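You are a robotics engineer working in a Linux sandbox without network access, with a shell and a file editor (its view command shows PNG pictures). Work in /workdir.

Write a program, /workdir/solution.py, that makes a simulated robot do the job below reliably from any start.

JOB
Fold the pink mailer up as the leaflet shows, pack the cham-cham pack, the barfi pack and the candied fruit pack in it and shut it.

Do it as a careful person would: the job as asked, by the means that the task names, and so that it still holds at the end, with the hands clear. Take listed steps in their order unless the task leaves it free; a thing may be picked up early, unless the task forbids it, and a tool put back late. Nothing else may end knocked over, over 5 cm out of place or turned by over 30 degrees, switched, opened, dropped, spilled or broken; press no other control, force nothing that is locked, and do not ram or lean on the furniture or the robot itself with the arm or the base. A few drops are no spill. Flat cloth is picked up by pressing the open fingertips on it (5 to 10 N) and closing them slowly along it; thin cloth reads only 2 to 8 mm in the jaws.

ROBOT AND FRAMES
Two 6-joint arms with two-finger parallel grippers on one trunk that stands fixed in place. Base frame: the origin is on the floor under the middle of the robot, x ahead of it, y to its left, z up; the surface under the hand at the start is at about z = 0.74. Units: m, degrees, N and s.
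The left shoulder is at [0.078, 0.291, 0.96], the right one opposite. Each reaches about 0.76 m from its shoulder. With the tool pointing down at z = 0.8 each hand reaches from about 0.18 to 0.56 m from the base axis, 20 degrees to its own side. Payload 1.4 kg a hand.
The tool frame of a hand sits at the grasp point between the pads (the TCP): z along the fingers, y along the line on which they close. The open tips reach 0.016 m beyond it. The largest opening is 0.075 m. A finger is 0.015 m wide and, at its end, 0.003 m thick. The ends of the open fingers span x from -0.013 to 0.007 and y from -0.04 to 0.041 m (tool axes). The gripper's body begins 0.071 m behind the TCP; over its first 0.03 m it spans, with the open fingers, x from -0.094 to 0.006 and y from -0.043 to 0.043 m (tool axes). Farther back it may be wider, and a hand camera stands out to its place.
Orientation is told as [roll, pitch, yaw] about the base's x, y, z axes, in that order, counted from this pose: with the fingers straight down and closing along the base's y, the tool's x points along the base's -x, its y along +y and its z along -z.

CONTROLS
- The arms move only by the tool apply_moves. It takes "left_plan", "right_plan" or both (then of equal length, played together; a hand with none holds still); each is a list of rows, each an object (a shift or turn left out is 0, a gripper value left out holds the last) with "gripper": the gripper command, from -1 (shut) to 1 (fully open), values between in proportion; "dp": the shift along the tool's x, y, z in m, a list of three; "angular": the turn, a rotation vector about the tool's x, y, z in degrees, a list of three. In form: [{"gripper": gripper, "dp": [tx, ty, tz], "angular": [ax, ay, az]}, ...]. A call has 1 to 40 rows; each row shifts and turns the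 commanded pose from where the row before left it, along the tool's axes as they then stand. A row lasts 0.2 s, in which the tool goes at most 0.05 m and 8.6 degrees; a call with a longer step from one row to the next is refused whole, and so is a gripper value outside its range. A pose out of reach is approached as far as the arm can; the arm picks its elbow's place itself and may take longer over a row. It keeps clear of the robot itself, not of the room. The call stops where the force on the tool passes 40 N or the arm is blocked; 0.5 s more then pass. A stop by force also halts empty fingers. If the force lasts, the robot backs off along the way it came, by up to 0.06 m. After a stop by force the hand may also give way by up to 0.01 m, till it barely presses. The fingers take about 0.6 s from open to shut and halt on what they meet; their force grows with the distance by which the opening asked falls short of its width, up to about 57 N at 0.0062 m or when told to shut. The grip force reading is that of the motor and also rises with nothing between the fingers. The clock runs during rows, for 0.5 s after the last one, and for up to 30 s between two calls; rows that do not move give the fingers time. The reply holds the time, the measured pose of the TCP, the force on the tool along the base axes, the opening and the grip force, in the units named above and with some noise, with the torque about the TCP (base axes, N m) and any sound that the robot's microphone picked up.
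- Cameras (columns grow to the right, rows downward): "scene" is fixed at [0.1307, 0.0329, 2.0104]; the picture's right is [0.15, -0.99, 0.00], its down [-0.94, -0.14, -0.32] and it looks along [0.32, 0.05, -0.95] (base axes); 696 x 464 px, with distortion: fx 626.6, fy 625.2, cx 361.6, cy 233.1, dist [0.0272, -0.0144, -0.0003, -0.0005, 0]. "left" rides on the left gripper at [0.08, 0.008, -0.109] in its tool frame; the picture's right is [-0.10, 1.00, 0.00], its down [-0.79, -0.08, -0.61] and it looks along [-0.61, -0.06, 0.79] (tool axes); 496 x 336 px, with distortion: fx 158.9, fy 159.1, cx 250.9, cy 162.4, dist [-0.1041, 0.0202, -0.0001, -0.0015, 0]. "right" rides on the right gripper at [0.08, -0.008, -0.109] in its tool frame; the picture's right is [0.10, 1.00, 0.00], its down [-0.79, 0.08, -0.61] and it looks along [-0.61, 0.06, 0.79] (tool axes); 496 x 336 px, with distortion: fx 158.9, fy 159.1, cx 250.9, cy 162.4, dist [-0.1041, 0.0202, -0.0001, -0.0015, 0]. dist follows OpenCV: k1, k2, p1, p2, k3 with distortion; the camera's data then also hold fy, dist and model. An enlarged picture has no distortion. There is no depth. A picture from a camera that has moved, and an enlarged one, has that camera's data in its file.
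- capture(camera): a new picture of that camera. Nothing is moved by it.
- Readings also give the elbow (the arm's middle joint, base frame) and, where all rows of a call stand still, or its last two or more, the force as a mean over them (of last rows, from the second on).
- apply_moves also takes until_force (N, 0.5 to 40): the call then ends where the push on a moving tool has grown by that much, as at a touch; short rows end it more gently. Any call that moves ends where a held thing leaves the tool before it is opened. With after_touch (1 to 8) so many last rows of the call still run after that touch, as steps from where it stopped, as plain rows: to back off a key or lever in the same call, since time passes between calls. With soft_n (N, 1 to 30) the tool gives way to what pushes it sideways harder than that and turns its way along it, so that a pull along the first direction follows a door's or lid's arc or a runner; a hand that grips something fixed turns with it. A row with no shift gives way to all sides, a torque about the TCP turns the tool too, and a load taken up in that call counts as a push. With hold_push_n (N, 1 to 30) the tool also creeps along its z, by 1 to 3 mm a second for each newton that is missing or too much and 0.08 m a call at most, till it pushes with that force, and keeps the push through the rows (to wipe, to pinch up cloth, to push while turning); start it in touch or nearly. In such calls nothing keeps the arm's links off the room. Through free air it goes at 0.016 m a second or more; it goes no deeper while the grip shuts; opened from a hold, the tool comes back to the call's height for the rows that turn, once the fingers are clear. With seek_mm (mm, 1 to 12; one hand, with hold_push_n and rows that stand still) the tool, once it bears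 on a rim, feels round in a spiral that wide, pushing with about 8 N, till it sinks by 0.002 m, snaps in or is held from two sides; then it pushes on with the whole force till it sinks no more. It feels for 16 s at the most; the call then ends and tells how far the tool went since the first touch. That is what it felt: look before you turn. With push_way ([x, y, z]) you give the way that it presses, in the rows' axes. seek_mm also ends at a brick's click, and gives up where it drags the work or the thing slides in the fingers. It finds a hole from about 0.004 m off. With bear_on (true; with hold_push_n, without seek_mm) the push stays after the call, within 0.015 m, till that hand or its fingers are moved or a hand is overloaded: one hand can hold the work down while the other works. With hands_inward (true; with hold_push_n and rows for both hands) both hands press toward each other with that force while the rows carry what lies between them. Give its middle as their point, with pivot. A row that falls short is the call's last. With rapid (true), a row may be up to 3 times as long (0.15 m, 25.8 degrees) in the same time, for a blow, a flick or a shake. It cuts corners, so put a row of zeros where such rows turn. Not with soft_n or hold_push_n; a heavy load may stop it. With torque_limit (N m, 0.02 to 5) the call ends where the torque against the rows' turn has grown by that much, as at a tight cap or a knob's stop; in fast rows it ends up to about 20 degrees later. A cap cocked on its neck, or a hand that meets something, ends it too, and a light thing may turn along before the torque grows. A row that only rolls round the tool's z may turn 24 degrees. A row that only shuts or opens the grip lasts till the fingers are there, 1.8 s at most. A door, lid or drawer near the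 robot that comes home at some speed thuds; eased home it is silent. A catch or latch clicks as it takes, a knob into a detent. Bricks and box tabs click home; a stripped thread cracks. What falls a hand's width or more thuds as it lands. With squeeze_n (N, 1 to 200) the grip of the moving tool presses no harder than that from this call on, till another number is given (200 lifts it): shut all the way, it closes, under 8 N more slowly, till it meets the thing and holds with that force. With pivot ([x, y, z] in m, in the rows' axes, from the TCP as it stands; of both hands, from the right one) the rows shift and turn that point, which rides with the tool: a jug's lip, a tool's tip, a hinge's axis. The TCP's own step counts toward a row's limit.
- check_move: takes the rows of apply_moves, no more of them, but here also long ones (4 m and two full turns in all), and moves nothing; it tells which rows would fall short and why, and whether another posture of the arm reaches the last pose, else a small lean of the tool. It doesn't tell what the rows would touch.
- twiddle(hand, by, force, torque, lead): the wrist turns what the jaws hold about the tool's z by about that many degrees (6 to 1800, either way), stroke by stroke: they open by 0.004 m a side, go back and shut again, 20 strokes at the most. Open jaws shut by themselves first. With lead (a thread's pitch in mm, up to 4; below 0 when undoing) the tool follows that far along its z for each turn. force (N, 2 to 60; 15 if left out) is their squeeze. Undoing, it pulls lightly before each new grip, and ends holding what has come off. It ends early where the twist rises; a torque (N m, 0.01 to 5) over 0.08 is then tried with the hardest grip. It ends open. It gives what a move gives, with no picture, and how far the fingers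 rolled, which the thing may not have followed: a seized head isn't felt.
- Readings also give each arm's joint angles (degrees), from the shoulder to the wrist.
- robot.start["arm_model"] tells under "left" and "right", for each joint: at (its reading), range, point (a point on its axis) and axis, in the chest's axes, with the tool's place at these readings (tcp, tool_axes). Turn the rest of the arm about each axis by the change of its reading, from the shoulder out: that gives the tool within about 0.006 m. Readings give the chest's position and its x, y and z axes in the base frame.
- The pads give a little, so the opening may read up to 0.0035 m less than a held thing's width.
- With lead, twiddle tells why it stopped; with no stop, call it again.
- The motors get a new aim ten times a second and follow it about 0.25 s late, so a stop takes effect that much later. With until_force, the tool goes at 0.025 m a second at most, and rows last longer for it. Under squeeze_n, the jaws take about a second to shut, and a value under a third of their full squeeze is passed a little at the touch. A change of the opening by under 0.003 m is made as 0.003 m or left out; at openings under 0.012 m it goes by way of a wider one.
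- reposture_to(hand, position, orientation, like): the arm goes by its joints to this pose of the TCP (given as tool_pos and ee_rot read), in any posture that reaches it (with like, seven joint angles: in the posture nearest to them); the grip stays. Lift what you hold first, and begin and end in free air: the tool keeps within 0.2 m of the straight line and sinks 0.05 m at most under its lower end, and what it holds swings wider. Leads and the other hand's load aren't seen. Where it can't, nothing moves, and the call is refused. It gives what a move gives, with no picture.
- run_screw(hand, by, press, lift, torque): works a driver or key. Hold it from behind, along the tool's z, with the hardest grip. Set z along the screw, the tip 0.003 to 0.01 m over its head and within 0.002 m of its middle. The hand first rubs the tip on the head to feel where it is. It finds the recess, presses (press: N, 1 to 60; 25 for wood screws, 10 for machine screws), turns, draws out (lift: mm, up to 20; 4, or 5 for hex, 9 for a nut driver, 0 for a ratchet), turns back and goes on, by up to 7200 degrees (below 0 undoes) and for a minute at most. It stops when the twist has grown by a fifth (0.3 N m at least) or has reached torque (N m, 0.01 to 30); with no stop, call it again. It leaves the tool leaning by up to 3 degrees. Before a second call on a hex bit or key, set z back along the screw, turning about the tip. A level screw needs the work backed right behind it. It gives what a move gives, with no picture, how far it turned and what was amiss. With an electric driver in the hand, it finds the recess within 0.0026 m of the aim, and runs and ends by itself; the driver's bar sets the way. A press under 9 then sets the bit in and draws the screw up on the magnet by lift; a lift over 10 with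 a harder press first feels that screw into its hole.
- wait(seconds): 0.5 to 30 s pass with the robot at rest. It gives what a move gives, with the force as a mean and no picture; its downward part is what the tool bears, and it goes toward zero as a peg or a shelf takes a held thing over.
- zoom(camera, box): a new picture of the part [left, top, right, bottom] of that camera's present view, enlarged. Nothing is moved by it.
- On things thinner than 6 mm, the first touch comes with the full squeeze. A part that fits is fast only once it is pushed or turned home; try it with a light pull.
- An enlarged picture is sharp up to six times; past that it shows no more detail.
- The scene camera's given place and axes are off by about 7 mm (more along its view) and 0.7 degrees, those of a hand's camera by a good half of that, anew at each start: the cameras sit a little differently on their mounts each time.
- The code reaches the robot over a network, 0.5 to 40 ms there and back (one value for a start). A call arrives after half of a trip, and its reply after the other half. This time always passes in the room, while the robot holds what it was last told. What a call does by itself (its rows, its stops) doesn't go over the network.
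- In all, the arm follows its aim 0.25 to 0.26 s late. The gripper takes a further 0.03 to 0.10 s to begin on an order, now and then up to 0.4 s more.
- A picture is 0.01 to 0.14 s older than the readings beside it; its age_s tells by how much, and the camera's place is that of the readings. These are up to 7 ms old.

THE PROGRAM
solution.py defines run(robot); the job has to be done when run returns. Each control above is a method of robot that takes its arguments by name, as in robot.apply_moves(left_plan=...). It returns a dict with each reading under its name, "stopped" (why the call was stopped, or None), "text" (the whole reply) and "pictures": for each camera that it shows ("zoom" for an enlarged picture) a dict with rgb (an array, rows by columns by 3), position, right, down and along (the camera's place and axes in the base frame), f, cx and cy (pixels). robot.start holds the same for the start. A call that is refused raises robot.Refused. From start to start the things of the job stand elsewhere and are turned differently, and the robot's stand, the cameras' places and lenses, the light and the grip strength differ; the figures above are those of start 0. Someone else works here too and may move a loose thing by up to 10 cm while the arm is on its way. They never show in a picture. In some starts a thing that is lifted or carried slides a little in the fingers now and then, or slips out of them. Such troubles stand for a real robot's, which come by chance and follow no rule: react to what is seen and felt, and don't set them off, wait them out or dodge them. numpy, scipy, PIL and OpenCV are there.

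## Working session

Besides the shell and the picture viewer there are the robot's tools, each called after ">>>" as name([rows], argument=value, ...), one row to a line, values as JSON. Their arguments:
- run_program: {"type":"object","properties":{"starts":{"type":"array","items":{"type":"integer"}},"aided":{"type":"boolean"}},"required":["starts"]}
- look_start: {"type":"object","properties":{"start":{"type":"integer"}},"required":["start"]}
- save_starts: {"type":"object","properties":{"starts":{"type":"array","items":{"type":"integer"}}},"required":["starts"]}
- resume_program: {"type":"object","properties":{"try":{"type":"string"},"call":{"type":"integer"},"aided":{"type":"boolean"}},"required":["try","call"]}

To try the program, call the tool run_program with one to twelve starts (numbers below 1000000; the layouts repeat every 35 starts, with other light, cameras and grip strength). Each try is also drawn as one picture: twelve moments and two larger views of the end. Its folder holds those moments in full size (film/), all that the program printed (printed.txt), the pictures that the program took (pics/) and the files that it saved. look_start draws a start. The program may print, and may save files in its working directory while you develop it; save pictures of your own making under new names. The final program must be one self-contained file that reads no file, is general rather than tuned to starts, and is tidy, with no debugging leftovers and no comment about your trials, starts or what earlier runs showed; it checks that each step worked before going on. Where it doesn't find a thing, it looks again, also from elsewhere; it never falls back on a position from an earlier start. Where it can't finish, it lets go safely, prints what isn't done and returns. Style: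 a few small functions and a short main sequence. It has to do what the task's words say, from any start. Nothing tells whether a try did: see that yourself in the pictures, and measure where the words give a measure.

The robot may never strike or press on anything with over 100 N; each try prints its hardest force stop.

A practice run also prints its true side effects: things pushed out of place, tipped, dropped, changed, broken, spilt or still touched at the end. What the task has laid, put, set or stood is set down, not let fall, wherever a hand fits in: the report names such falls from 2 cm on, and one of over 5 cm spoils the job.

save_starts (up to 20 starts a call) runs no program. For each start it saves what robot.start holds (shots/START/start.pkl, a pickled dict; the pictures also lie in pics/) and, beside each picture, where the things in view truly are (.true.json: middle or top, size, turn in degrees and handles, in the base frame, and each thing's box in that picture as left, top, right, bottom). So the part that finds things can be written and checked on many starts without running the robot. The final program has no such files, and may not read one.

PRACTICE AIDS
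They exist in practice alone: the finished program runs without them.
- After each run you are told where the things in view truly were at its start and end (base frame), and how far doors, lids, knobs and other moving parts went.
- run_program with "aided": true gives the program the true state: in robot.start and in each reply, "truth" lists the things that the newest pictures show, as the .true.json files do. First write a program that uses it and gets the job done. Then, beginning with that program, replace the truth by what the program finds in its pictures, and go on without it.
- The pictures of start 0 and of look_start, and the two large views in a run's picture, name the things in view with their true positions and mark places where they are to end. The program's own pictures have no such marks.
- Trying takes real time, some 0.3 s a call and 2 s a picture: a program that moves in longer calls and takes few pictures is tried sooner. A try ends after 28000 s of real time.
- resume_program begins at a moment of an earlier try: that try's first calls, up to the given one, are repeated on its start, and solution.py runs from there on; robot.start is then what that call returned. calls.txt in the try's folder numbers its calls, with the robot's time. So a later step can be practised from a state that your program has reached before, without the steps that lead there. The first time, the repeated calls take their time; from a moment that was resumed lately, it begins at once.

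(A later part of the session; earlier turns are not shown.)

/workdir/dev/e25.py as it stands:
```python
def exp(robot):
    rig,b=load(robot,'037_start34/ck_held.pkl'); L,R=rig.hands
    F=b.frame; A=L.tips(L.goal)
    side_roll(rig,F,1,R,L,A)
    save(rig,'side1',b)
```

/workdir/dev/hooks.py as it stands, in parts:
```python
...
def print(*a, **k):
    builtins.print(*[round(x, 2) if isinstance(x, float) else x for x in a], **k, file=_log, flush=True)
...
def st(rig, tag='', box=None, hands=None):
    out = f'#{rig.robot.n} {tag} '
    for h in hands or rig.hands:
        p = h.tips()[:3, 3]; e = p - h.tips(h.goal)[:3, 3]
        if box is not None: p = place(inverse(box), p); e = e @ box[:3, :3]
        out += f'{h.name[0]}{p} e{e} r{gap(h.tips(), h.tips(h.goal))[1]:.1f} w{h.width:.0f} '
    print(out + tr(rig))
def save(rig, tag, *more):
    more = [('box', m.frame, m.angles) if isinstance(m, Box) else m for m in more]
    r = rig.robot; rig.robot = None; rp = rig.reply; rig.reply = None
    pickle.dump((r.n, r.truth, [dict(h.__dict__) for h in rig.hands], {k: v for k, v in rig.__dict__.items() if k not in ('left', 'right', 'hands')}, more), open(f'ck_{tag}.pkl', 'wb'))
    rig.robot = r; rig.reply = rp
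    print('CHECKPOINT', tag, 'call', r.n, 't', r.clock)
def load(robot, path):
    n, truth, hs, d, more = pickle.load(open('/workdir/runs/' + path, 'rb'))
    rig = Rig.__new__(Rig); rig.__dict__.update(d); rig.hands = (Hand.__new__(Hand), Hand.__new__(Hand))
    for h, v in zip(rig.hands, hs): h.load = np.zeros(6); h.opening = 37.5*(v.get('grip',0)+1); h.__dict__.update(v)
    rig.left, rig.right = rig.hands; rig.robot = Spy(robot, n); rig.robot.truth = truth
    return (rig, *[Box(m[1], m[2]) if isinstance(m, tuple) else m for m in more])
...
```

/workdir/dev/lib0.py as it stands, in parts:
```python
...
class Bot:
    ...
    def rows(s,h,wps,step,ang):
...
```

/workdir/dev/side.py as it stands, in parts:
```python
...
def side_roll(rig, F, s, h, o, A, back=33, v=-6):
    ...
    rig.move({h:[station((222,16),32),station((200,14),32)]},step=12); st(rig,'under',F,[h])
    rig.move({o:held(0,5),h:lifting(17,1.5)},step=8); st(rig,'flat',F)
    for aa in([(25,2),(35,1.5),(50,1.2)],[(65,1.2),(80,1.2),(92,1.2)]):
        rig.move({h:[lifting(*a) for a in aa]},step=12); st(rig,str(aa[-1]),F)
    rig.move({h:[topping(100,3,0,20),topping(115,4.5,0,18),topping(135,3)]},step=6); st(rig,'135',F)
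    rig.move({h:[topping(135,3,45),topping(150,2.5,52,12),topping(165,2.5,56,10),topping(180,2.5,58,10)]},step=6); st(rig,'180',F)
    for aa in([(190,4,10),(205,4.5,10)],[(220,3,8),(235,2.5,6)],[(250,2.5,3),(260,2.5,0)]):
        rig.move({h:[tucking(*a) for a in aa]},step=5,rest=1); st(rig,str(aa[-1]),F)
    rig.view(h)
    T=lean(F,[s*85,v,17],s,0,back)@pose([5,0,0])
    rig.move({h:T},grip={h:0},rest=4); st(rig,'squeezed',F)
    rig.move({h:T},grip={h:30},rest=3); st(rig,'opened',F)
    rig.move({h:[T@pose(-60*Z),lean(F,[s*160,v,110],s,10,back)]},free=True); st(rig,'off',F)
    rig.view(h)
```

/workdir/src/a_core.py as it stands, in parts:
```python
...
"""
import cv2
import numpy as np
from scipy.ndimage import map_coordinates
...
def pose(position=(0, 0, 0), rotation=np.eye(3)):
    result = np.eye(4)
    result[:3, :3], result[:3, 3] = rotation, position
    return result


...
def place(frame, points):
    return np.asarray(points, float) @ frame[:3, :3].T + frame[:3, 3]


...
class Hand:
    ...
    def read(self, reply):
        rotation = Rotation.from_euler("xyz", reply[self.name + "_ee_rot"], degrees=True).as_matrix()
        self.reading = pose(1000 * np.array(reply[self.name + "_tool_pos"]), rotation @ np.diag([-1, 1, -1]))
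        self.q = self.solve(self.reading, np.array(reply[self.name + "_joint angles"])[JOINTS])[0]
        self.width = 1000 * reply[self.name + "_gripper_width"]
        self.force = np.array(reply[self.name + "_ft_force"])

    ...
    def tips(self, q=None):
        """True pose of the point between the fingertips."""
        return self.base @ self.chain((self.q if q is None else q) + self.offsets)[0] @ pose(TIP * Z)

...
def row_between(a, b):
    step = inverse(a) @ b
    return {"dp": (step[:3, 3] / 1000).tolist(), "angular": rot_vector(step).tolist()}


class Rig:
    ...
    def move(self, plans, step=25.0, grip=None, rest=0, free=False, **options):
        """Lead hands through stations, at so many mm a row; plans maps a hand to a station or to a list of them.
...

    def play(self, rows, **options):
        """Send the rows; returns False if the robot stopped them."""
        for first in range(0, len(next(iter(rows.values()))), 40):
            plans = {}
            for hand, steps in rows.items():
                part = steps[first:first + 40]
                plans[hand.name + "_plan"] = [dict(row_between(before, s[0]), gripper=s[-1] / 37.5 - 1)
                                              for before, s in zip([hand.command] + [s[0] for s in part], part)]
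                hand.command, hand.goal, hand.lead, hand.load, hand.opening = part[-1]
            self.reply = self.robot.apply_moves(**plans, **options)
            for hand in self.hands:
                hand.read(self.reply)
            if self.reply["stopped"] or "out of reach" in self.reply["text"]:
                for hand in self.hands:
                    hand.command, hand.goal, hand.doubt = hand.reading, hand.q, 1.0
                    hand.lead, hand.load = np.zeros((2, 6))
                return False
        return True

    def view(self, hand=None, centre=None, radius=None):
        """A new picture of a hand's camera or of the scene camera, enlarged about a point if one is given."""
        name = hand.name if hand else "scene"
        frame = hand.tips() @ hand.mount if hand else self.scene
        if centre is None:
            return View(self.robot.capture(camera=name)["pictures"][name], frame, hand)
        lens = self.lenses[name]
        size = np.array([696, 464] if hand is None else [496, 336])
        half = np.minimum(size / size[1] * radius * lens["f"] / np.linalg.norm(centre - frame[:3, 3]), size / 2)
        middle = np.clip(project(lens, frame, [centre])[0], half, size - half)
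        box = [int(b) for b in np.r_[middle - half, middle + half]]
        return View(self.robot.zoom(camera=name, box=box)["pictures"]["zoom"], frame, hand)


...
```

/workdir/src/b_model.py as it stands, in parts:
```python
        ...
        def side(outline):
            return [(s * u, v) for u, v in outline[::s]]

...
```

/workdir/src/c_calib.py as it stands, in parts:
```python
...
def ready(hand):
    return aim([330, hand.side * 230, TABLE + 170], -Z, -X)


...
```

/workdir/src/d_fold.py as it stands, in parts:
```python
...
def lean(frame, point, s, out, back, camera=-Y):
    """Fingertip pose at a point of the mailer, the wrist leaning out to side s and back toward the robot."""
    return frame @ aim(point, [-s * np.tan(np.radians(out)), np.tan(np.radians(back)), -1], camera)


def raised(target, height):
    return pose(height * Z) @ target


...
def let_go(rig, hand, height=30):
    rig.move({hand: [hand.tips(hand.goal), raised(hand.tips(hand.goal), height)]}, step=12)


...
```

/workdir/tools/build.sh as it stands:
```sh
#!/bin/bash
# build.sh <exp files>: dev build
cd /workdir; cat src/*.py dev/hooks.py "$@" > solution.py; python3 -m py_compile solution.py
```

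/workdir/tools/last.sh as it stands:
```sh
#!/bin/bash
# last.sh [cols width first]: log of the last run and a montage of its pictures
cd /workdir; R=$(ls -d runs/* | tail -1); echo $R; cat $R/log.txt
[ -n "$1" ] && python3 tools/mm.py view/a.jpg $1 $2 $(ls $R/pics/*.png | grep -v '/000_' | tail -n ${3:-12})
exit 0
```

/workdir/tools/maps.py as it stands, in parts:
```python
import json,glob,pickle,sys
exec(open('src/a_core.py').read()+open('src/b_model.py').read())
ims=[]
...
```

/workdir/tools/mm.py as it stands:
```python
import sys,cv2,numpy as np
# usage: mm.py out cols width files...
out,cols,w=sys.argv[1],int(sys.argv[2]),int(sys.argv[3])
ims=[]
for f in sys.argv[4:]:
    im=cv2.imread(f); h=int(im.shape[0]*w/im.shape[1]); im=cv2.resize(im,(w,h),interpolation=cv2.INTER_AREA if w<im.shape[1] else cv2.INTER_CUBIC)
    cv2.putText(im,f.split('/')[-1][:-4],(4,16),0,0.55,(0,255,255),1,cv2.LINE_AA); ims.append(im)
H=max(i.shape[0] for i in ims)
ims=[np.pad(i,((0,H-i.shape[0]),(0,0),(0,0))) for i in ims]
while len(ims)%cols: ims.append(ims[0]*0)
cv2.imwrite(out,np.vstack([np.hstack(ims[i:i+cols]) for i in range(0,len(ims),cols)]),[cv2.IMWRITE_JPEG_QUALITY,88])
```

>>> resume_program(try="037_start34", call=143, aided=true)

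```text
start 34: the program ran to its end; ended at 311 s after 15 calls; force stops 0; side effects: sweet box left front ear is still touched; sweet box left back ear is still touched; picture: runs/038_start34/film.png
truly, at the start (base frame, m): pink mailer middle [0.412, -0.018, 0.741], turned -97.0 degrees; cham-cham pack middle [0.368, -0.308, 0.752], turned -166.0 degrees; pink mailer inside top [0.416, -0.018, 0.743], turned -97.0 degrees; barfi pack middle [0.47, 0.261, 0.75], turned 16.0 degrees; candied fruit pack middle [0.538, -0.327, 0.75], turned 36.0 degrees; pink mailer left front ear middle [0.347, 0.099, 0.741], turned to -0.0 degrees (shut 90.0, open 0.0); pink mailer front wall middle [0.333, -0.007, 0.741], turned to 0.0 degrees (shut 90.0, open 0.0); pink mailer left outer wall middle [0.427, 0.099, 0.741], turned to -0.0 degrees (shut 90.0, open 0.0); pink mailer left wall top middle [0.431, 0.131, 0.741], turned to -0.0 degrees (shut 90.0, open 0.0); pink mailer left inner wall middle [0.435, 0.162, 0.741], turned to -0.0 degrees (shut 90.0, open 0.0); pink mailer right front ear middle [0.321, -0.114, 0.741], turned to -0.0 degrees (shut 90.0, open 0.0); pink mailer left back ear middle [0.504, 0.079, 0.741], turned to 0.0 degrees (shut 90.0, open 0.0); pink mailer right inner wall middle [0.39, -0.197, 0.741], turned to -0.0 degrees (shut 90.0, open 0.0); pink mailer right wall top middle [0.394, -0.166, 0.741], turned to -0.0 degrees (shut 90.0, open 0.0); pink mailer right outer wall middle [0.398, -0.134, 0.741], turned to -0.0 degrees (shut 90.0, open 0.0); pink mailer back wall middle [0.492, -0.028, 0.741], turned to -0.0 degrees (shut 90.0, open 0.0)
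truly, at the end (base frame, m): pink mailer middle [0.386, 0.007, 0.741], turned -91.0 degrees; cham-cham pack middle [0.368, -0.308, 0.752], turned -166.0 degrees; pink mailer inside top [0.39, 0.007, 0.743], turned -91.0 degrees; barfi pack middle [0.47, 0.261, 0.75], turned 16.0 degrees; candied fruit pack middle [0.538, -0.327, 0.75], turned 36.0 degrees; pink mailer left back ear middle [0.416, 0.091, 0.769], turned to 90.8 degrees (shut 90.0, open 0.0); pink mailer left front ear middle [0.355, 0.092, 0.771], turned to 91.0 degrees (shut 90.0, open 0.0); pink mailer left outer wall middle [0.387, 0.124, 0.742], turned to 0.8 degrees (shut 90.0, open 0.0); pink mailer left wall top middle [0.388, 0.157, 0.742], turned to 0.7 degrees (shut 90.0, open 0.0); pink mailer right wall top middle [0.385, -0.117, 0.79], turned to 51.6 degrees (shut 90.0, open 0.0); pink mailer right inner wall middle [0.386, -0.09, 0.802], turned to 58.2 degrees (shut 90.0, open 0.0); pink mailer right lid wing middle [0.438, -0.092, 0.85], turned to 0.6 degrees (shut 90.0, open 0.0); pink mailer back wall middle [0.438, 0.006, 0.771], turned to 89.6 degrees (shut 90.0, open 0.0); pink mailer left inner wall middle [0.388, 0.188, 0.743], turned to 0.2 degrees (shut 90.0, open 0.0); pink mailer front wall middle [0.332, 0.007, 0.77], turned to 83.9 degrees (shut 90.0, open 0.0); pink mailer left lid wing middle [0.439, 0.105, 0.85], turned to 1.1 degrees (shut 90.0, open 0.0)
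truly, parts that move: pink mailer left front ear turns from 90 (shut) to 0 (open) degrees: -0 at the start, -0 to 92 on the way, 91 at the end; pink mailer front wall turns from 90 (shut) to 0 (open) degrees: 0 at the start, 0 to 84.1 on the way, 83.9 at the end; pink mailer left outer wall turns from 90 (shut) to 0 (open) degrees: -0 at the start, -0 to 6 on the way, 0.8 at the end; pink mailer left wall top turns from 90 (shut) to 0 (open) degrees: -0 at the start, -0 to 0.7 on the way, 0.7 at the end; pink mailer left inner wall turns from 90 (shut) to 0 (open) degrees: -0 at the start, -0 to 0.2 on the way, 0.2 at the end; pink mailer right front ear turns from 90 (shut) to 0 (open) degrees: -0 at the start, -0 to 92.6 on the way, 89.4 at the end; pink mailer left back ear turns from 90 (shut) to 0 (open) degrees: 0 at the start, 0 to 95.2 on the way, 90.8 at the end; pink mailer right inner wall turns from 90 (shut) to 0 (open) degrees: -0 at the start, -0 to 111.5 on the way, 58.2 at the end
```

```bash
cd /workdir && tools/last.sh 2 700 2
```

```text
runs/038_start34
#144 tilted l[-88.9   8.4  17.6] e[-1.4 -1.6 -0.6] r0.7 w2 r[227.2 -11.7  36.9] e[ 0.5 -1.4 -1. ] r0.4 w0 [388 6 753 y-90 t7] B89 F84 lbe90 lfe90 lw1 lo6 lt1
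#145 under r[201.1 -12.8  11.2] e[ 2.4 -2.4 -0.8] r0.8 w0 [388 7 753 y-90 t7] B89 F84 lbe90 lfe90 lw1 lo6 lt1
#146 flat l[-88.6   6.1  14.7] e[-3.6 -3.9 -3.3] r1.0 w2 r[195.1 -12.6  22. ] e[-6.6 -2.2  4.5] r1.8 w0 [388 9 741 y-90 t0] B89 F84 lbe91 lfe91 lw1 lo1 lt1 ri6 ro12 rt7
#147 (50, 1.2) l[-88.5   6.2  14.8] e[-3.5 -3.8 -3.2] r1.0 w2 r[160.7 -11.9  75.6] e[-2.7 -1.5  0.3] r0.9 w0 [388 9 741 y-90 t0] B89 F84 lbe91 lfe91 lw1 lo1 lt1 ri8 ro40 rt10
#148 (92, 1.2) l[-88.4   6.2  14.8] e[-3.4 -3.8 -3.2] r1.0 w2 r[ 85.1 -10.4 105.9] e[-3.6 -0.1  1.7] r0.9 w0 [388 9 741 y-90 t0] B89 lbe91 lfe91 lo1 lt1 rbe90 rfe91 ri6 ro88 rt7
#149 135 l[-88.4   6.2  14.7] e[-3.4 -3.8 -3.3] r1.0 w2 r[ 50.4 -12.6  91.5] e[-6.  -2.4 -0.3] r1.4 w0 [387 9 741 y-90 t0] lbe91 lfe91 lo1 lt1 rbe91 rfe91 ri13 ro90 rt43
#150 180 l[-88.3   6.3  14.8] e[-3.3 -3.7 -3.2] r0.9 w2 r[ 67.9 -13.6  53.3] e[-1.7 -3.4 -2.5] r0.9 w59 [387 9 741 y-90 t0] F84 lbe91 lfe91 lo1 lt1 rbe91 rfe93 ri14 ro87 rt89
#151 (205, 4.5, 10) l[-88.2   6.3  14.8] e[-3.2 -3.7 -3.2] r0.9 w2 r[ 79.2 -17.6  26.7] e[10.4 -7.4 -9.2] r2.8 w54 [387 9 741 y-90 t0] B89 F84 lbe91 lfe91 lo1 lt1 rbe90 rfe89 ri50 ro88 rt92
#152 (235, 2.5, 6) l[-87.6   5.9  14.5] e[-2.6 -4.1 -3.5] r0.9 w2 r[ 80.8 -15.8  16.5] e[ 4.8 -5.6 -4.7] r1.8 w40 [387 8 741 y-90 t0] B89 F84 lbe91 lfe91 lo1 lt1 rbe90 rfe90 ri67 ro89 rt92
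#153 (260, 2.5, 0) l[-85.4   5.   14.7] e[-0.4 -5.  -3.3] r0.9 w2 r[ 83.3 -12.9  16.7] e[-1.3 -2.7  1. ] r0.6 w24 [389 4 741 y-89 t0] F84 lbe89 lfe88 lo1 lt1 rbe89 rfe89 ri72 ro89 rt91
#155 squeezed l[-87.1   5.3  14.5] e[-2.1 -4.7 -3.5] r0.9 w2 r[ 86.  -12.4  16.9] e[ 1.  -2.2  2.6] r0.6 w9 [389 6 741 y-89 t0] F84 lbe89 lfe89 lo1 lt1 rbe90 rfe90 ri112 ro90 rt68
#156 opened l[-87.    5.4  14.6] e[-2.  -4.6 -3.4] r0.9 w2 r[ 84.2 -12.   14.2] e[-0.8 -1.8 -0.1] r0.5 w30 [389 6 741 y-89 t0] F84 lbe89 lfe89 lo1 lt1 rbe89 rfe89 ri96 ro89 rt72
#157 off l[-86.3   5.6  14.7] e[-1.3 -4.4 -3.3] r0.8 w2 r[159.5  -8.3 109.8] e[-0.5 -2.3 -0.2] r0.4 w30 [386 7 741 y-91 t0] B90 F84 lbe91 lfe91 lw1 lo1 lt1 ri58 rt52
CHECKPOINT side1 call 158 t 310.9
real 66.72 cpu 1.13
```

```bash
cd /workdir && python3 - <<'E'
p='dev/side.py'; s=open(p).read()
old=s[s.index("    rig.view(h)\n    T=lean"):]
new='''    save(rig,'tucked',F)
    T=lean(F,[s*85,v,20],s,0,back)@pose([5,0,0])
    rig.move({h:T},grip={h:0},rest=5,squeeze_n=8); st(rig,'squeezed',F,[h])
    rig.view(h); rig.view(o)
    for P in (8,16):
        rig.move({h:(raised(T,-3),-P*Z)},rest=3); st(rig,f'press{P}',F,[h])
    rig.move({h:raised(T,-3)},rest=1)
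    rig.move({h:raised(T,-3)},grip={h:30},rest=3,squeeze_n=200); st(rig,'opened',F)
    rig.view(h); rig.view(o)
'''
s=s.replace(old,new); open(p,'w').write(s)
E
tools/build.sh dev/side.py dev/e25.py
```

```text
(no output)
```

>>> resume_program(try="037_start34", call=143, aided=true)

```text
start 34: the program ran to its end; ended at 315 s after 19 calls; force stops 0; side effects: sweet box left front ear is still touched; sweet box left back ear is still touched; sweet box right inner is still touched; picture: runs/039_start34/film.png
truly, at the start (base frame, m): pink mailer middle [0.412, -0.018, 0.741], turned -97.0 degrees; cham-cham pack middle [0.368, -0.308, 0.752], turned -166.0 degrees; pink mailer inside top [0.416, -0.018, 0.743], turned -97.0 degrees; barfi pack middle [0.47, 0.261, 0.75], turned 16.0 degrees; candied fruit pack middle [0.538, -0.327, 0.75], turned 36.0 degrees; pink mailer left front ear middle [0.347, 0.099, 0.741], turned to -0.0 degrees (shut 90.0, open 0.0); pink mailer front wall middle [0.333, -0.007, 0.741], turned to 0.0 degrees (shut 90.0, open 0.0); pink mailer left outer wall middle [0.427, 0.099, 0.741], turned to -0.0 degrees (shut 90.0, open 0.0); pink mailer left wall top middle [0.431, 0.131, 0.741], turned to -0.0 degrees (shut 90.0, open 0.0); pink mailer left inner wall middle [0.435, 0.162, 0.741], turned to -0.0 degrees (shut 90.0, open 0.0); pink mailer right front ear middle [0.321, -0.114, 0.741], turned to -0.0 degrees (shut 90.0, open 0.0); pink mailer left back ear middle [0.504, 0.079, 0.741], turned to 0.0 degrees (shut 90.0, open 0.0); pink mailer right inner wall middle [0.39, -0.197, 0.741], turned to -0.0 degrees (shut 90.0, open 0.0); pink mailer right wall top middle [0.394, -0.166, 0.741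], turned to -0.0 degrees (shut 90.0, open 0.0); pink mailer right outer wall middle [0.398, -0.134, 0.741], turned to -0.0 degrees (shut 90.0, open 0.0); pink mailer back wall middle [0.492, -0.028, 0.741], turned to -0.0 degrees (shut 90.0, open 0.0)
truly, at the end (base frame, m): pink mailer middle [0.388, 0.005, 0.741], turned -89.0 degrees; cham-cham pack middle [0.368, -0.308, 0.752], turned -166.0 degrees; barfi pack middle [0.47, 0.261, 0.75], turned 16.0 degrees; candied fruit pack middle [0.538, -0.327, 0.75], turned 36.0 degrees; pink mailer right front ear middle [0.358, -0.081, 0.771], turned to 89.2 degrees (shut 90.0, open 0.0); pink mailer right inner wall middle [0.39, -0.068, 0.773], turned to 73.8 degrees (shut 90.0, open 0.0); pink mailer right outer wall middle [0.39, -0.084, 0.771], turned to 88.7 degrees (shut 90.0, open 0.0); pink mailer left back ear middle [0.416, 0.091, 0.769], turned to 89.2 degrees (shut 90.0, open 0.0); pink mailer left front ear middle [0.355, 0.09, 0.771], turned to 89.0 degrees (shut 90.0, open 0.0); pink mailer left outer wall middle [0.386, 0.122, 0.742], turned to 0.9 degrees (shut 90.0, open 0.0); pink mailer right wall top middle [0.39, -0.081, 0.8], turned to 87.3 degrees (shut 90.0, open 0.0); pink mailer left wall top middle [0.386, 0.155, 0.742], turned to 0.7 degrees (shut 90.0, open 0.0); pink mailer front wall middle [0.334, 0.004, 0.77], turned to 83.8 degrees (shut 90.0, open 0.0); pink mailer left inner wall middle [0.385, 0.186, 0.743], turned to 0.1 degrees (shut 90.0, open 0.0); pink mailer left lid wing middle [0.439, 0.104, 0.85], turned to 1.1 degrees (shut 90.0, open 0.0); pink mailer back wall middle [0.44, 0.006, 0.771], turned to 89.4 degrees (shut 90.0, open 0.0)
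truly, parts that move: pink mailer left front ear turns from 90 (shut) to 0 (open) degrees: -0 at the start, -0 to 91.4 on the way, 89 at the end; pink mailer front wall turns from 90 (shut) to 0 (open) degrees: 0 at the start, 0 to 83.8 on the way, 83.8 at the end; pink mailer left outer wall turns from 90 (shut) to 0 (open) degrees: -0 at the start, -0 to 6.1 on the way, 0.9 at the end; pink mailer left wall top turns from 90 (shut) to 0 (open) degrees: -0 at the start, -0 to 0.7 on the way, 0.7 at the end; pink mailer left inner wall turns from 90 (shut) to 0 (open) degrees: -0 at the start, -0 to 0.1 on the way, 0.1 at the end; pink mailer right front ear turns from 90 (shut) to 0 (open) degrees: -0 at the start, -0 to 90.9 on the way, 89.2 at the end; pink mailer left back ear turns from 90 (shut) to 0 (open) degrees: 0 at the start, 0 to 91.3 on the way, 89.2 at the end; pink mailer right inner wall turns from 90 (shut) to 0 (open) degrees: -0 at the start, -0 to 76 on the way, 73.8 at the end
```

```bash
cd /workdir && tools/last.sh 2 700 4 | tail -9
```

```text
#152 (235, 2.5, 6) l[-87.9   5.7  14.8] e[-2.9 -4.3 -3.2] r0.9 w2 r[ 81.1 -15.9  16.9] e[ 5.1 -5.7 -4.3] r1.8 w40 [387 8 741 y-90 t0] B89 F84 lbe91 lfe91 lo1 lt1 rbe90 rfe90 ri67 ro89 rt92
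#153 (260, 2.5, 0) l[-86.1   5.4  14.7] e[-1.1 -4.6 -3.3] r0.9 w2 r[ 82.5 -13.   16.6] e[-2.1 -2.8  1. ] r0.8 w24 [388 5 741 y-89 t0] F84 lbe89 lfe89 lw1 lo1 lt1 rbe89 rfe89 ri73 ro89 rt91
CHECKPOINT tucked call 153 t 305.8
#154 squeezed r[ 80.2 -12.9  17.8] e[-4.8 -2.7  0.6] r1.0 w24 [388 5 741 y-89 t0] F84 lbe89 lfe89 lw1 lo1 lt1 rbe89 rfe89 ri73 ro89 rt90
#157 press8 r[ 80.6 -14.3  15.2] e[-4.4 -4.1  1. ] r1.1 w24 [388 5 741 y-89 t0] B89 F84 lbe89 lfe89 lw1 lo1 lt1 rfe89 ri73 ro89 rt90
#158 press16 r[ 79.9 -17.4  11.1] e[-5.1 -7.2 -3.2] r1.7 w24 [388 5 741 y-89 t0] B89 F84 lbe89 lfe89 lw1 lo1 lt1 rfe89 ri75 ro90 rt89
#160 opened l[-86.    5.5  14.7] e[-1.  -4.5 -3.3] r0.9 w2 r[ 79.8 -12.7  14. ] e[-5.2 -2.5 -0.3] r0.9 w30 [388 5 741 y-89 t0] B89 F84 lbe89 lfe89 lw1 lo1 lt1 rfe89 ri74 ro89 rt87
CHECKPOINT side1 call 162 t 315.1
real 83.27 cpu 1.08
```

```bash
cd /workdir && cat > dev/e26.py <<'E'
def exp(robot):
    rig,F=load(robot,'039_start34/ck_tucked.pkl'); L,R=rig.hands; h,o,s,v,back=R,L,1,-6,33
    T=lean(F,[s*85,v,22],s,0,back)@pose([5,0,0])
    rig.move({h:T},rest=1)
    for sq in (16,25,200):
        rig.move({h:T},grip={h:0},rest=4,squeeze_n=sq); st(rig,f'squeezed {sq} {rig.reply["right_grip_force"]}',F,[h])
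    for sq,P in ((200,15),(20,15),(20,25),(10,25),(5,20)):
        rig.move({h:(raised(T,-3),-P*Z)},rest=3,squeeze_n=sq); st(rig,f'press {sq} {P} {rig.reply["right_grip_force"]}',F,[h])
    rig.view(h); rig.view(o)
    rig.move({h:raised(T,-3)},rest=1)
    rig.move({h:raised(T,-3)},grip={h:40},rest=3,squeeze_n=200); st(rig,'opened',F)
    rig.view(h); rig.view(o)
E
tools/build.sh dev/side.py dev/e26.py
```

```text
(no output)
```

>>> resume_program(try="039_start34", call=153, aided=true)

```text
start 34: the program ran to its end; ended at 320 s after 15 calls; force stops 1, the hardest at 71 N; side effects: sweet box left front ear is still touched; sweet box left back ear is still touched; picture: runs/040_start34/film.png
truly, at the start (base frame, m): pink mailer middle [0.412, -0.018, 0.741], turned -97.0 degrees; cham-cham pack middle [0.368, -0.308, 0.752], turned -166.0 degrees; pink mailer inside top [0.416, -0.018, 0.743], turned -97.0 degrees; barfi pack middle [0.47, 0.261, 0.75], turned 16.0 degrees; candied fruit pack middle [0.538, -0.327, 0.75], turned 36.0 degrees; pink mailer left front ear middle [0.347, 0.099, 0.741], turned to -0.0 degrees (shut 90.0, open 0.0); pink mailer front wall middle [0.333, -0.007, 0.741], turned to 0.0 degrees (shut 90.0, open 0.0); pink mailer left outer wall middle [0.427, 0.099, 0.741], turned to -0.0 degrees (shut 90.0, open 0.0); pink mailer left wall top middle [0.431, 0.131, 0.741], turned to -0.0 degrees (shut 90.0, open 0.0); pink mailer left inner wall middle [0.435, 0.162, 0.741], turned to -0.0 degrees (shut 90.0, open 0.0); pink mailer right front ear middle [0.321, -0.114, 0.741], turned to -0.0 degrees (shut 90.0, open 0.0); pink mailer left back ear middle [0.504, 0.079, 0.741], turned to 0.0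 degrees (shut 90.0, open 0.0); pink mailer right inner wall middle [0.39, -0.197, 0.741], turned to -0.0 degrees (shut 90.0, open 0.0); pink mailer right wall top middle [0.394, -0.166, 0.741], turned to -0.0 degrees (shut 90.0, open 0.0); pink mailer right outer wall middle [0.398, -0.134, 0.741], turned to -0.0 degrees (shut 90.0, open 0.0); pink mailer back wall middle [0.492, -0.028, 0.741], turned to -0.0 degrees (shut 90.0, open 0.0)
truly, at the end (base frame, m): pink mailer middle [0.388, 0.005, 0.742], turned -90.0 degrees; cham-cham pack middle [0.368, -0.308, 0.752], turned -166.0 degrees; barfi pack middle [0.47, 0.261, 0.75], turned 16.0 degrees; candied fruit pack middle [0.538, -0.327, 0.75], turned 36.0 degrees; pink mailer right front ear middle [0.356, -0.08, 0.772], turned to 89.5 degrees (shut 90.0, open 0.0); pink mailer right outer wall middle [0.388, -0.083, 0.771], turned to 89.8 degrees (shut 90.0, open 0.0); pink mailer right inner wall middle [0.388, -0.076, 0.773], turned to 105.3 degrees (shut 90.0, open 0.0); pink mailer left back ear middle [0.417, 0.09, 0.769], turned to 90.0 degrees (shut 90.0, open 0.0); pink mailer left front ear middle [0.355, 0.09, 0.772], turned to 90.0 degrees (shut 90.0, open 0.0); pink mailer left outer wall middle [0.388, 0.123, 0.742], turned to 0.8 degrees (shut 90.0, open 0.0); pink mailer right wall top middle [0.388, -0.08, 0.801], turned to 74.3 degrees (shut 90.0, open 0.0); pink mailer left wall top middle [0.388, 0.155, 0.743], turned to 0.7 degrees (shut 90.0, open 0.0); pink mailer front wall middle [0.333, 0.005, 0.77], turned to 83.2 degrees (shut 90.0, open 0.0); pink mailer left inner wall middle [0.388, 0.187, 0.743], turned to 0.1 degrees (shut 90.0, open 0.0); pink mailer left lid wing middle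 [0.44, 0.103, 0.85], turned to 1.1 degrees (shut 90.0, open 0.0); pink mailer back wall middle [0.44, 0.005, 0.771], turned to 89.3 degrees (shut 90.0, open 0.0)
truly, parts that move: pink mailer left front ear turns from 90 (shut) to 0 (open) degrees: -0 at the start, -0 to 91.4 on the way, 90 at the end; pink mailer front wall turns from 90 (shut) to 0 (open) degrees: 0 at the start, 0 to 83.8 on the way, 83.2 at the end; pink mailer left outer wall turns from 90 (shut) to 0 (open) degrees: -0 at the start, -0 to 6.1 on the way, 0.8 at the end; pink mailer left wall top turns from 90 (shut) to 0 (open) degrees: -0 at the start, -0 to 0.7 on the way, 0.7 at the end; pink mailer left inner wall turns from 90 (shut) to 0 (open) degrees: -0 at the start, -0 to 0.1 on the way, 0.1 at the end; pink mailer right front ear turns from 90 (shut) to 0 (open) degrees: -0 at the start, -0 to 90.9 on the way, 89.5 at the end; pink mailer left back ear turns from 90 (shut) to 0 (open) degrees: 0 at the start, 0 to 91.3 on the way, 90 at the end; pink mailer right inner wall turns from 90 (shut) to 0 (open) degrees: -0 at the start, -0 to 109.5 on the way, 105.3 at the end
```

```bash
cd /workdir && tools/last.sh 2 700 4 | tail -19
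```

```text
runs/040_start34
#155 squeezed 16 30.2 r[ 86.1 -14.   17.9] e[ 1.1 -3.8 -1.4] r1.1 w9 [388 6 742 y-89 t0] F84 lbe90 lfe90 lw1 lo1 lt1 rbe90 rfe90 ri109 ro90 rt71
#156 squeezed 25 29.3 r[ 86.2 -13.8  18.1] e[ 1.2 -3.6 -1.2] r1.1 w9 [388 6 742 y-90 t0] F84 lbe90 lfe90 lw1 lo1 lt1 rbe90 rfe90 ri110 ro90 rt71
#157 squeezed 200 28.8 r[ 86.2 -13.8  18.1] e[ 1.2 -3.6 -1.2] r1.1 w9 [388 5 742 y-90 t0] F84 lbe90 lfe90 lw1 lo1 lt1 rbe90 rfe90 ri110 ro90 rt71
#158 press 200 15 29.3 r[ 85.4 -18.6  14.5] e[ 0.4 -8.4 -1.7] r1.7 w9 [388 6 741 y-90 t0] F84 lbe90 lfe90 lw1 lo1 lt1 rbe90 rfe90 ri109 ro90 rt71
#159 press 20 15 28.9 r[ 85.4 -18.5  14.4] e[ 0.4 -8.3 -1.8] r1.7 w9 [388 6 741 y-90 t0] F84 lbe90 lfe90 lw1 lo1 lt1 rbe90 rfe90 ri109 ro90 rt71
  TEXT 160 right hand out of reach, approached as far as the arm can: row 2 (row 2: the arm would meet the robot's body; short by 0.003 m and 1.0 degrees)
#160 press 20 25 29.3 r[ 86.2 -20.2  13.1] e[0. 0. 0.] r0.0 w9 [388 6 741 y-90 t0] F84 lbe90 lfe90 lw1 lo1 lt1 rbe90 rfe90 ri109 ro90 rt71
  TEXT 161 right hand out of reach, approached as far as the arm can: row 1 (row 1: the arm would meet the robot's body; short by 0.007 m and 1.0 degrees)
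#161 press 10 25 29.0 r[ 87.5 -20.2  12.9] e[0. 0. 0.] r0.0 w9 [388 6 741 y-90 t0] F84 lbe90 lfe90 lw1 lo1 lt1 rbe90 rfe90 ri109 ro90 rt71
  TEXT 162 right hand out of reach, approached as far as the arm can: row 1 (row 1: the arm would meet the robot's body; short by 0.007 m and 1.0 degrees)
#162 press 5 20 29.4 r[ 87.5 -20.2  12.8] e[0. 0. 0.] r0.0 w9 [388 6 741 y-90 t0] F84 lbe90 lfe90 lw1 lo1 lt1 rbe90 rfe90 ri109 ro90 rt72
  STOP 166 stopped in row 1 (right hand): the force on the tool passed its limit at 71 N (the readings are from after the stop); the commanded pose is now the measured one
#166 opened l[-85.8   7.3  16. ] e[0. 0. 0.] r0.0 w2 r[ 94.  -16.   10.4] e[0. 0. 0.] r0.0 w26 [388 6 742 y-90 t0] B89 F83 lbe90 lfe90 lw1 lo1 lt1 rfe90 ri106 ro90 rt74
real 43.86 cpu 0.83
```

View /workdir/view/a.jpg

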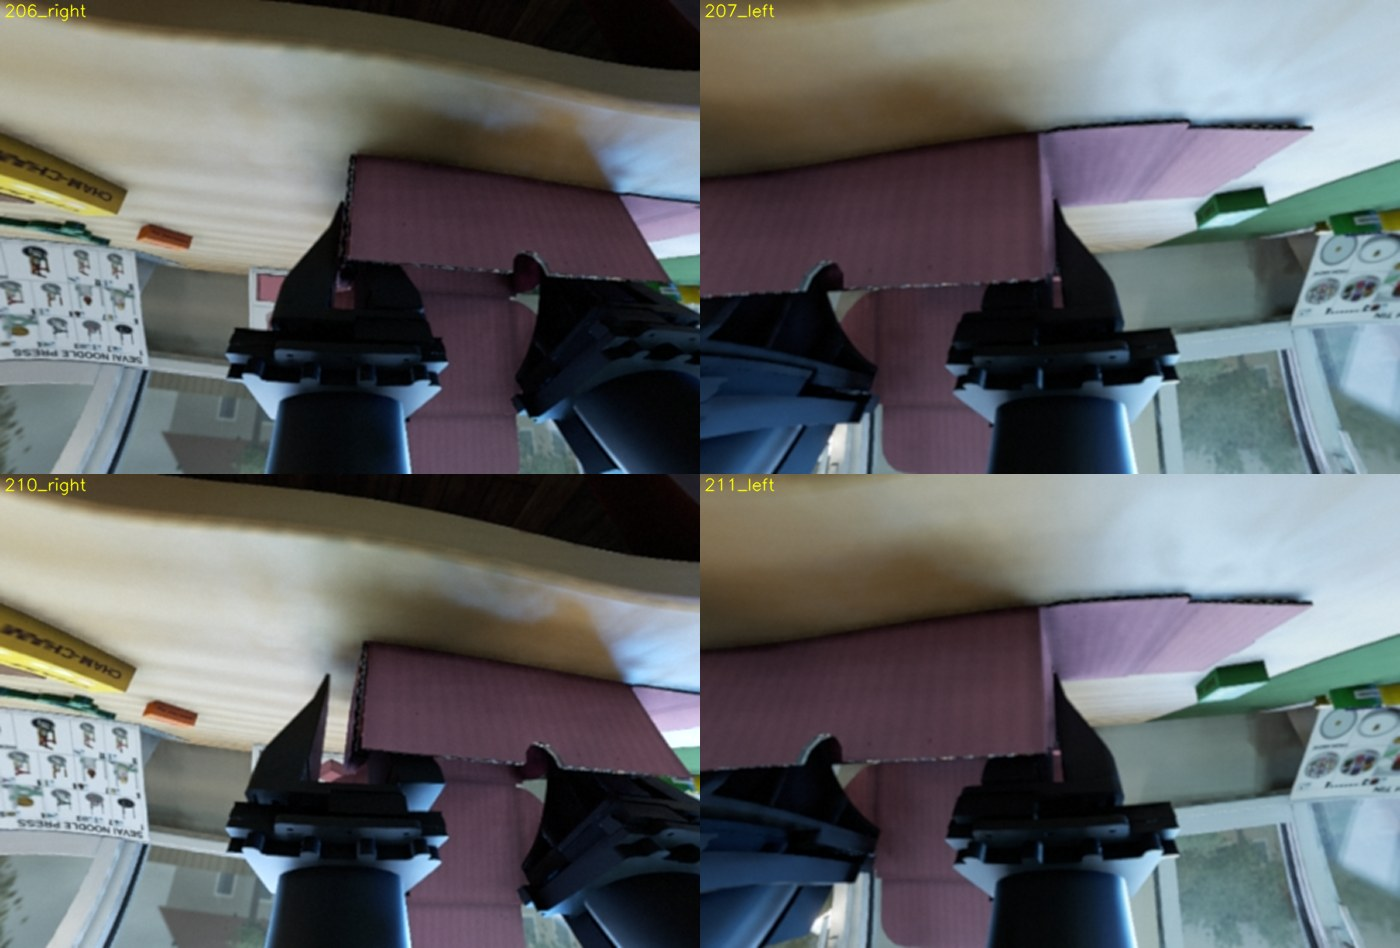

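```bash
cd /workdir && cat runs/040_start34/printed.txt | head; ls runs/040_start34/pics; python3 - <<'E'
import json,glob
t=json.load(open(glob.glob('/workdir/shots/34/pics/*scene*.true.json')[0]))
t=t if isinstance(t,list) else t.get('things',t)
for x in t:
    if 'inner' in x['name'] or 'top' in x['name'] or x['name']=='pink mailer': print(x)
E
```

```text
206_right.json
206_right.png
207_left.json
207_left.png
210_right.json
210_right.png
211_left.json
211_left.png
{'name': 'pink mailer', 'centre': [0.412, -0.018, 0.741], 'size': [0.176, 0.103, 0.003], 'yaw': -97.0, 'tilt': 0, 'foot_top_z': [0.74, 0.743], 'box': [316, 223, 367, 277]}
{'name': 'pink mailer left wall top', 'centre': [0.431, 0.131, 0.741], 'moves': 'turns', 'axis': [0.99, -0.13, 0.0], 'pivot': [0.431, 0.128, 0.741], 'now': -0.0, 'shut_open': [90.0, 0.0], 'box': [320, 206, 362, 208]}
{'name': 'pink mailer left inner wall', 'centre': [0.435, 0.162, 0.741], 'handles': [[0.438, 0.183, 0.741]], 'moves': 'turns', 'axis': [0.99, -0.13, 0.0], 'pivot': [0.432, 0.134, 0.741], 'now': -0.0, 'shut_open': [90.0, 0.0], 'box': [320, 192, 362, 207]}
{'name': 'pink mailer right inner wall', 'centre': [0.39, -0.197, 0.741], 'handles': [[0.387, -0.218, 0.741]], 'moves': 'turns', 'axis': [-0.99, 0.13, 0.0], 'pivot': [0.393, -0.169, 0.741], 'now': -0.0, 'shut_open': [90.0, 0.0], 'box': [318, 297, 367, 320]}
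{'name': 'pink mailer right wall top', 'centre': [0.394, -0.166, 0.741], 'moves': 'turns', 'axis': [-0.99, 0.13, 0.0], 'pivot': [0.394, -0.163, 0.741], 'now': -0.0, 'shut_open': [90.0, 0.0], 'box': [318, 295, 367, 298]}
```

```bash
cd /workdir && python3 - <<'E'
p='src/a_core.py'; s=open(p).read()
old=s[s.index('    def play(self'):s.index('    def view(self')]
new='''    def play(self, rows, **options):
        """Send the rows; returns False if the robot ended them early."""
        for first in range(0, len(next(iter(rows.values()))), 40):
            parts = {hand: steps[first:first + 40] for hand, steps in rows.items()}
            plans = {hand.name + "_plan": [dict(row_between(before, s[0]), gripper=s[-1] / 37.5 - 1)
                                           for before, s in zip([hand.command] + [s[0] for s in part], part)]
                     for hand, part in parts.items()}
            self.reply = self.robot.apply_moves(**plans, **options)
            short = re.search(r"out of reach.*?row (\\d+)", self.reply["text"])
            for hand, part in parts.items():
                hand.command, hand.goal, hand.lead, hand.load, hand.opening = part[int(short[1]) - 1 if short else -1]
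            for hand in self.hands:
                hand.read(self.reply)
                if self.reply["stopped"]:
                    hand.command, hand.goal, hand.doubt = hand.reading, hand.q, 1.0
                    hand.lead, hand.load = np.zeros((2, 6))
            if short or self.reply["stopped"]:
                return False
        return True

'''
s=s.replace(old,new).replace("import cv2\n","import re\n\nimport cv2\n",1); open(p,'w').write(s)
E
cat > dev/e27.py <<'E'
def exp(robot):
    rig,F=load(robot,'039_start34/ck_tucked.pkl'); L,R=rig.hands; h,o,s,v,back=R,L,1,-6,33
    rig.robot.n=166
    for k in rig.hands:
        k.read(robot.start); k.command,k.goal,k.doubt=k.reading,k.q,1.0; k.lead,k.load=np.zeros((2,6))
    T=lean(F,[s*85,v,20],s,0,back)
    rig.move({h:[T,T@pose(-60*Z),lean(F,[s*120,v,110],s,10,back)]},grip={h:36},step=15,free=True); st(rig,'off',F)
    rig.move({L:L.tips()},grip={L:30},rest=2); rig.move({L:[L.tips()@pose(-60*Z),lean(F,[-20,-10,90],-1,10,10,-X)]},free=True); st(rig,'Loff',F)
    rig.move({L:lean(F,[-40,-15,90],-1,5,0,-X)},grip={L:75},free=True); rig.view(L,place(F,[82,0,5]),50); rig.view(L)
    rig.move({L:ready(L)},free=True)
    save(rig,'half',F)
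    P=lean(F,[s*84,0,62],s,0,33)@pose([5,0,0])
    rig.move({h:raised(P,20)},grip={h:0},free=True,rest=2)
    for f in (3,8,14,20):
        rig.move({h:[(P,-f*Z)]},step=6,rest=2); st(rig,f'press {f}',F,[h])
    let_go(rig,h,50); st(rig,'off',F)
    rig.move({R:ready(R)},free=True)
    rig.move({L:lean(F,[-40,-15,90],-1,5,0,-X)},grip={L:75},free=True); rig.view(L,place(F,[82,0,5]),50); rig.view(L)
    rig.move({L:ready(L)},free=True)
    save(rig,'side1',F)
E
tools/build.sh dev/side.py dev/e27.py
```

```text
(no output)
```

>>> resume_program(try="040_start34", call=166, aided=true)

```text
start 34: the program ran to its end; ended at 351 s after 18 calls; force stops 1, the hardest at 71 N; side effects: none; picture: runs/041_start34/film.png
truly, at the start (base frame, m): pink mailer middle [0.412, -0.018, 0.741], turned -97.0 degrees; cham-cham pack middle [0.368, -0.308, 0.752], turned -166.0 degrees; pink mailer inside top [0.416, -0.018, 0.743], turned -97.0 degrees; barfi pack middle [0.47, 0.261, 0.75], turned 16.0 degrees; candied fruit pack middle [0.538, -0.327, 0.75], turned 36.0 degrees; pink mailer left front ear middle [0.347, 0.099, 0.741], turned to -0.0 degrees (shut 90.0, open 0.0); pink mailer front wall middle [0.333, -0.007, 0.741], turned to 0.0 degrees (shut 90.0, open 0.0); pink mailer left outer wall middle [0.427, 0.099, 0.741], turned to -0.0 degrees (shut 90.0, open 0.0); pink mailer left wall top middle [0.431, 0.131, 0.741], turned to -0.0 degrees (shut 90.0, open 0.0); pink mailer left inner wall middle [0.435, 0.162, 0.741], turned to -0.0 degrees (shut 90.0, open 0.0); pink mailer right front ear middle [0.321, -0.114, 0.741], turned to -0.0 degrees (shut 90.0, open 0.0); pink mailer left back ear middle [0.504, 0.079, 0.741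], turned to 0.0 degrees (shut 90.0, open 0.0); pink mailer right inner wall middle [0.39, -0.197, 0.741], turned to -0.0 degrees (shut 90.0, open 0.0); pink mailer right wall top middle [0.394, -0.166, 0.741], turned to -0.0 degrees (shut 90.0, open 0.0); pink mailer right outer wall middle [0.398, -0.134, 0.741], turned to -0.0 degrees (shut 90.0, open 0.0); pink mailer back wall middle [0.492, -0.028, 0.741], turned to -0.0 degrees (shut 90.0, open 0.0)
truly, at the end (base frame, m): pink mailer middle [0.394, 0.002, 0.742], turned -94.0 degrees; cham-cham pack middle [0.368, -0.308, 0.752], turned -166.0 degrees; pink mailer inside top [0.398, 0.002, 0.743], turned -94.0 degrees; barfi pack middle [0.47, 0.261, 0.75], turned 16.0 degrees; candied fruit pack middle [0.538, -0.327, 0.75], turned 36.0 degrees; pink mailer right lid wing middle [0.444, -0.1, 0.85], turned to 0.6 degrees (shut 90.0, open 0.0); pink mailer left lid wing middle [0.458, 0.096, 0.85], turned to 1.1 degrees (shut 90.0, open 0.0); pink mailer right wall top middle [0.388, -0.083, 0.8], turned to 89.1 degrees (shut 90.0, open 0.0); pink mailer left inner wall middle [0.407, 0.183, 0.742], turned to 0.1 degrees (shut 90.0, open 0.0); pink mailer left wall top middle [0.405, 0.152, 0.742], turned to 0.7 degrees (shut 90.0, open 0.0); pink mailer left front ear middle [0.37, 0.089, 0.77], turned to 90.0 degrees (shut 90.0, open 0.0); pink mailer right front ear middle [0.358, -0.081, 0.77], turned to 89.4 degrees (shut 90.0, open 0.0); pink mailer right outer wall middle [0.388, -0.086, 0.771], turned to 89.5 degrees (shut 90.0, open 0.0); pink mailer right inner wall middle [0.388, -0.079, 0.771], turned to 90.1 degrees (shut 90.0, open 0.0); pink mailer left outer wall middle [0.402, 0.12, 0.742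], turned to -0.0 degrees (shut 90.0, open 0.0); pink mailer right back ear middle [0.418, -0.085, 0.77], turned to 89.4 degrees (shut 90.0, open 0.0)
truly, parts that move: pink mailer left front ear turns from 90 (shut) to 0 (open) degrees: -0 at the start, -0 to 90 on the way, 90 at the end; pink mailer front wall turns from 90 (shut) to 0 (open) degrees: 0 at the start, 0 to 88.5 on the way, 88.5 at the end; pink mailer left outer wall turns from 90 (shut) to 0 (open) degrees: -0 at the start, -0 to 0.9 on the way, -0 at the end; pink mailer left wall top turns from 90 (shut) to 0 (open) degrees: -0 at the start, -0 to 0.7 on the way, 0.7 at the end; pink mailer left inner wall turns from 90 (shut) to 0 (open) degrees: -0 at the start, -0 to 0.1 on the way, 0.1 at the end; pink mailer right front ear turns from 90 (shut) to 0 (open) degrees: -0 at the start, -0 to 89.9 on the way, 89.4 at the end; pink mailer left back ear turns from 90 (shut) to 0 (open) degrees: 0 at the start, 0 to 90 on the way, 90 at the end; pink mailer right inner wall turns from 90 (shut) to 0 (open) degrees: -0 at the start, -0 to 109.5 on the way, 90.1 at the end
```

```bash
cd /workdir && tools/last.sh 2 700 4 | tail -19
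```

```text
runs/041_start34
  STOP 153 stopped in row 1 (right hand): the force on the tool passed its limit at 71 N (the readings are from after the stop); the commanded pose is now the measured one
#167 off l[-85.6   6.9  15.8] e[ 0.3 -0.2 -0.2] r0.1 w2 r[117.3  -7.5 106.4] e[-2.7 -1.5 -3.6] r1.3 w36 [388 5 742 y-90 t0] B89 lbe90 lfe90 lw1 lo1 lt1 rfe90 ri105 ro90 rt74
#169 Loff l[-19.  -10.9  88.4] e[ 1.  -0.9 -1.6] r0.4 w30 r[117.5  -7.5 106.3] e[-2.5 -1.5 -3.7] r1.2 w36 [386 4 741 y-90 t0] B81 F83 lbe90 lfe90 lw1 rfe89 ri105 ro90 rt74
CHECKPOINT half call 173 t 332.0
#175 press 3 r[86.9 -8.4 66.3] e[ 2.9 -4.2  7. ] r1.2 w0 [386 4 741 y-90 t0] B81 F83 lfe90 rbe90 rfe90 ri104 ro90 rt75
#176 press 8 r[86.5 -9.3 65.2] e[ 2.5 -5.1  5.9] r1.2 w0 [386 4 741 y-90 t0] B82 F83 lfe90 rbe90 rfe90 ri101 ro90 rt78
  TEXT 177 heard: click
#177 press 14 r[ 86.  -10.5  63.5] e[ 2.  -6.3  4.3] r1.3 w0 [386 4 741 y-90 t0] B82 F88 lfe90 rbe90 rfe90 ri97 ro90 rt82
#178 press 20 r[ 89.1 -15.1  57. ] e[  5.1 -10.9  -2.3] r2.7 w0 [386 4 741 y-90 t0] B83 F88 lfe90 rbe90 rfe90 ri92 ro90 rt88
#179 off l[-223.9  -51.3  173.7] e[0.6 2.2 3.7] r0.7 w75 r[ 83.5  -3.  109.1] e[-0.5  1.2 -0.2] r0.8 w0 [388 5 741 y-90 t0] B87 F88 lw1 rbe90 rfe89 ri90 ro90 rt89
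CHECKPOINT side1 call 184 t 351.4
real 40.48 cpu 0.95
```

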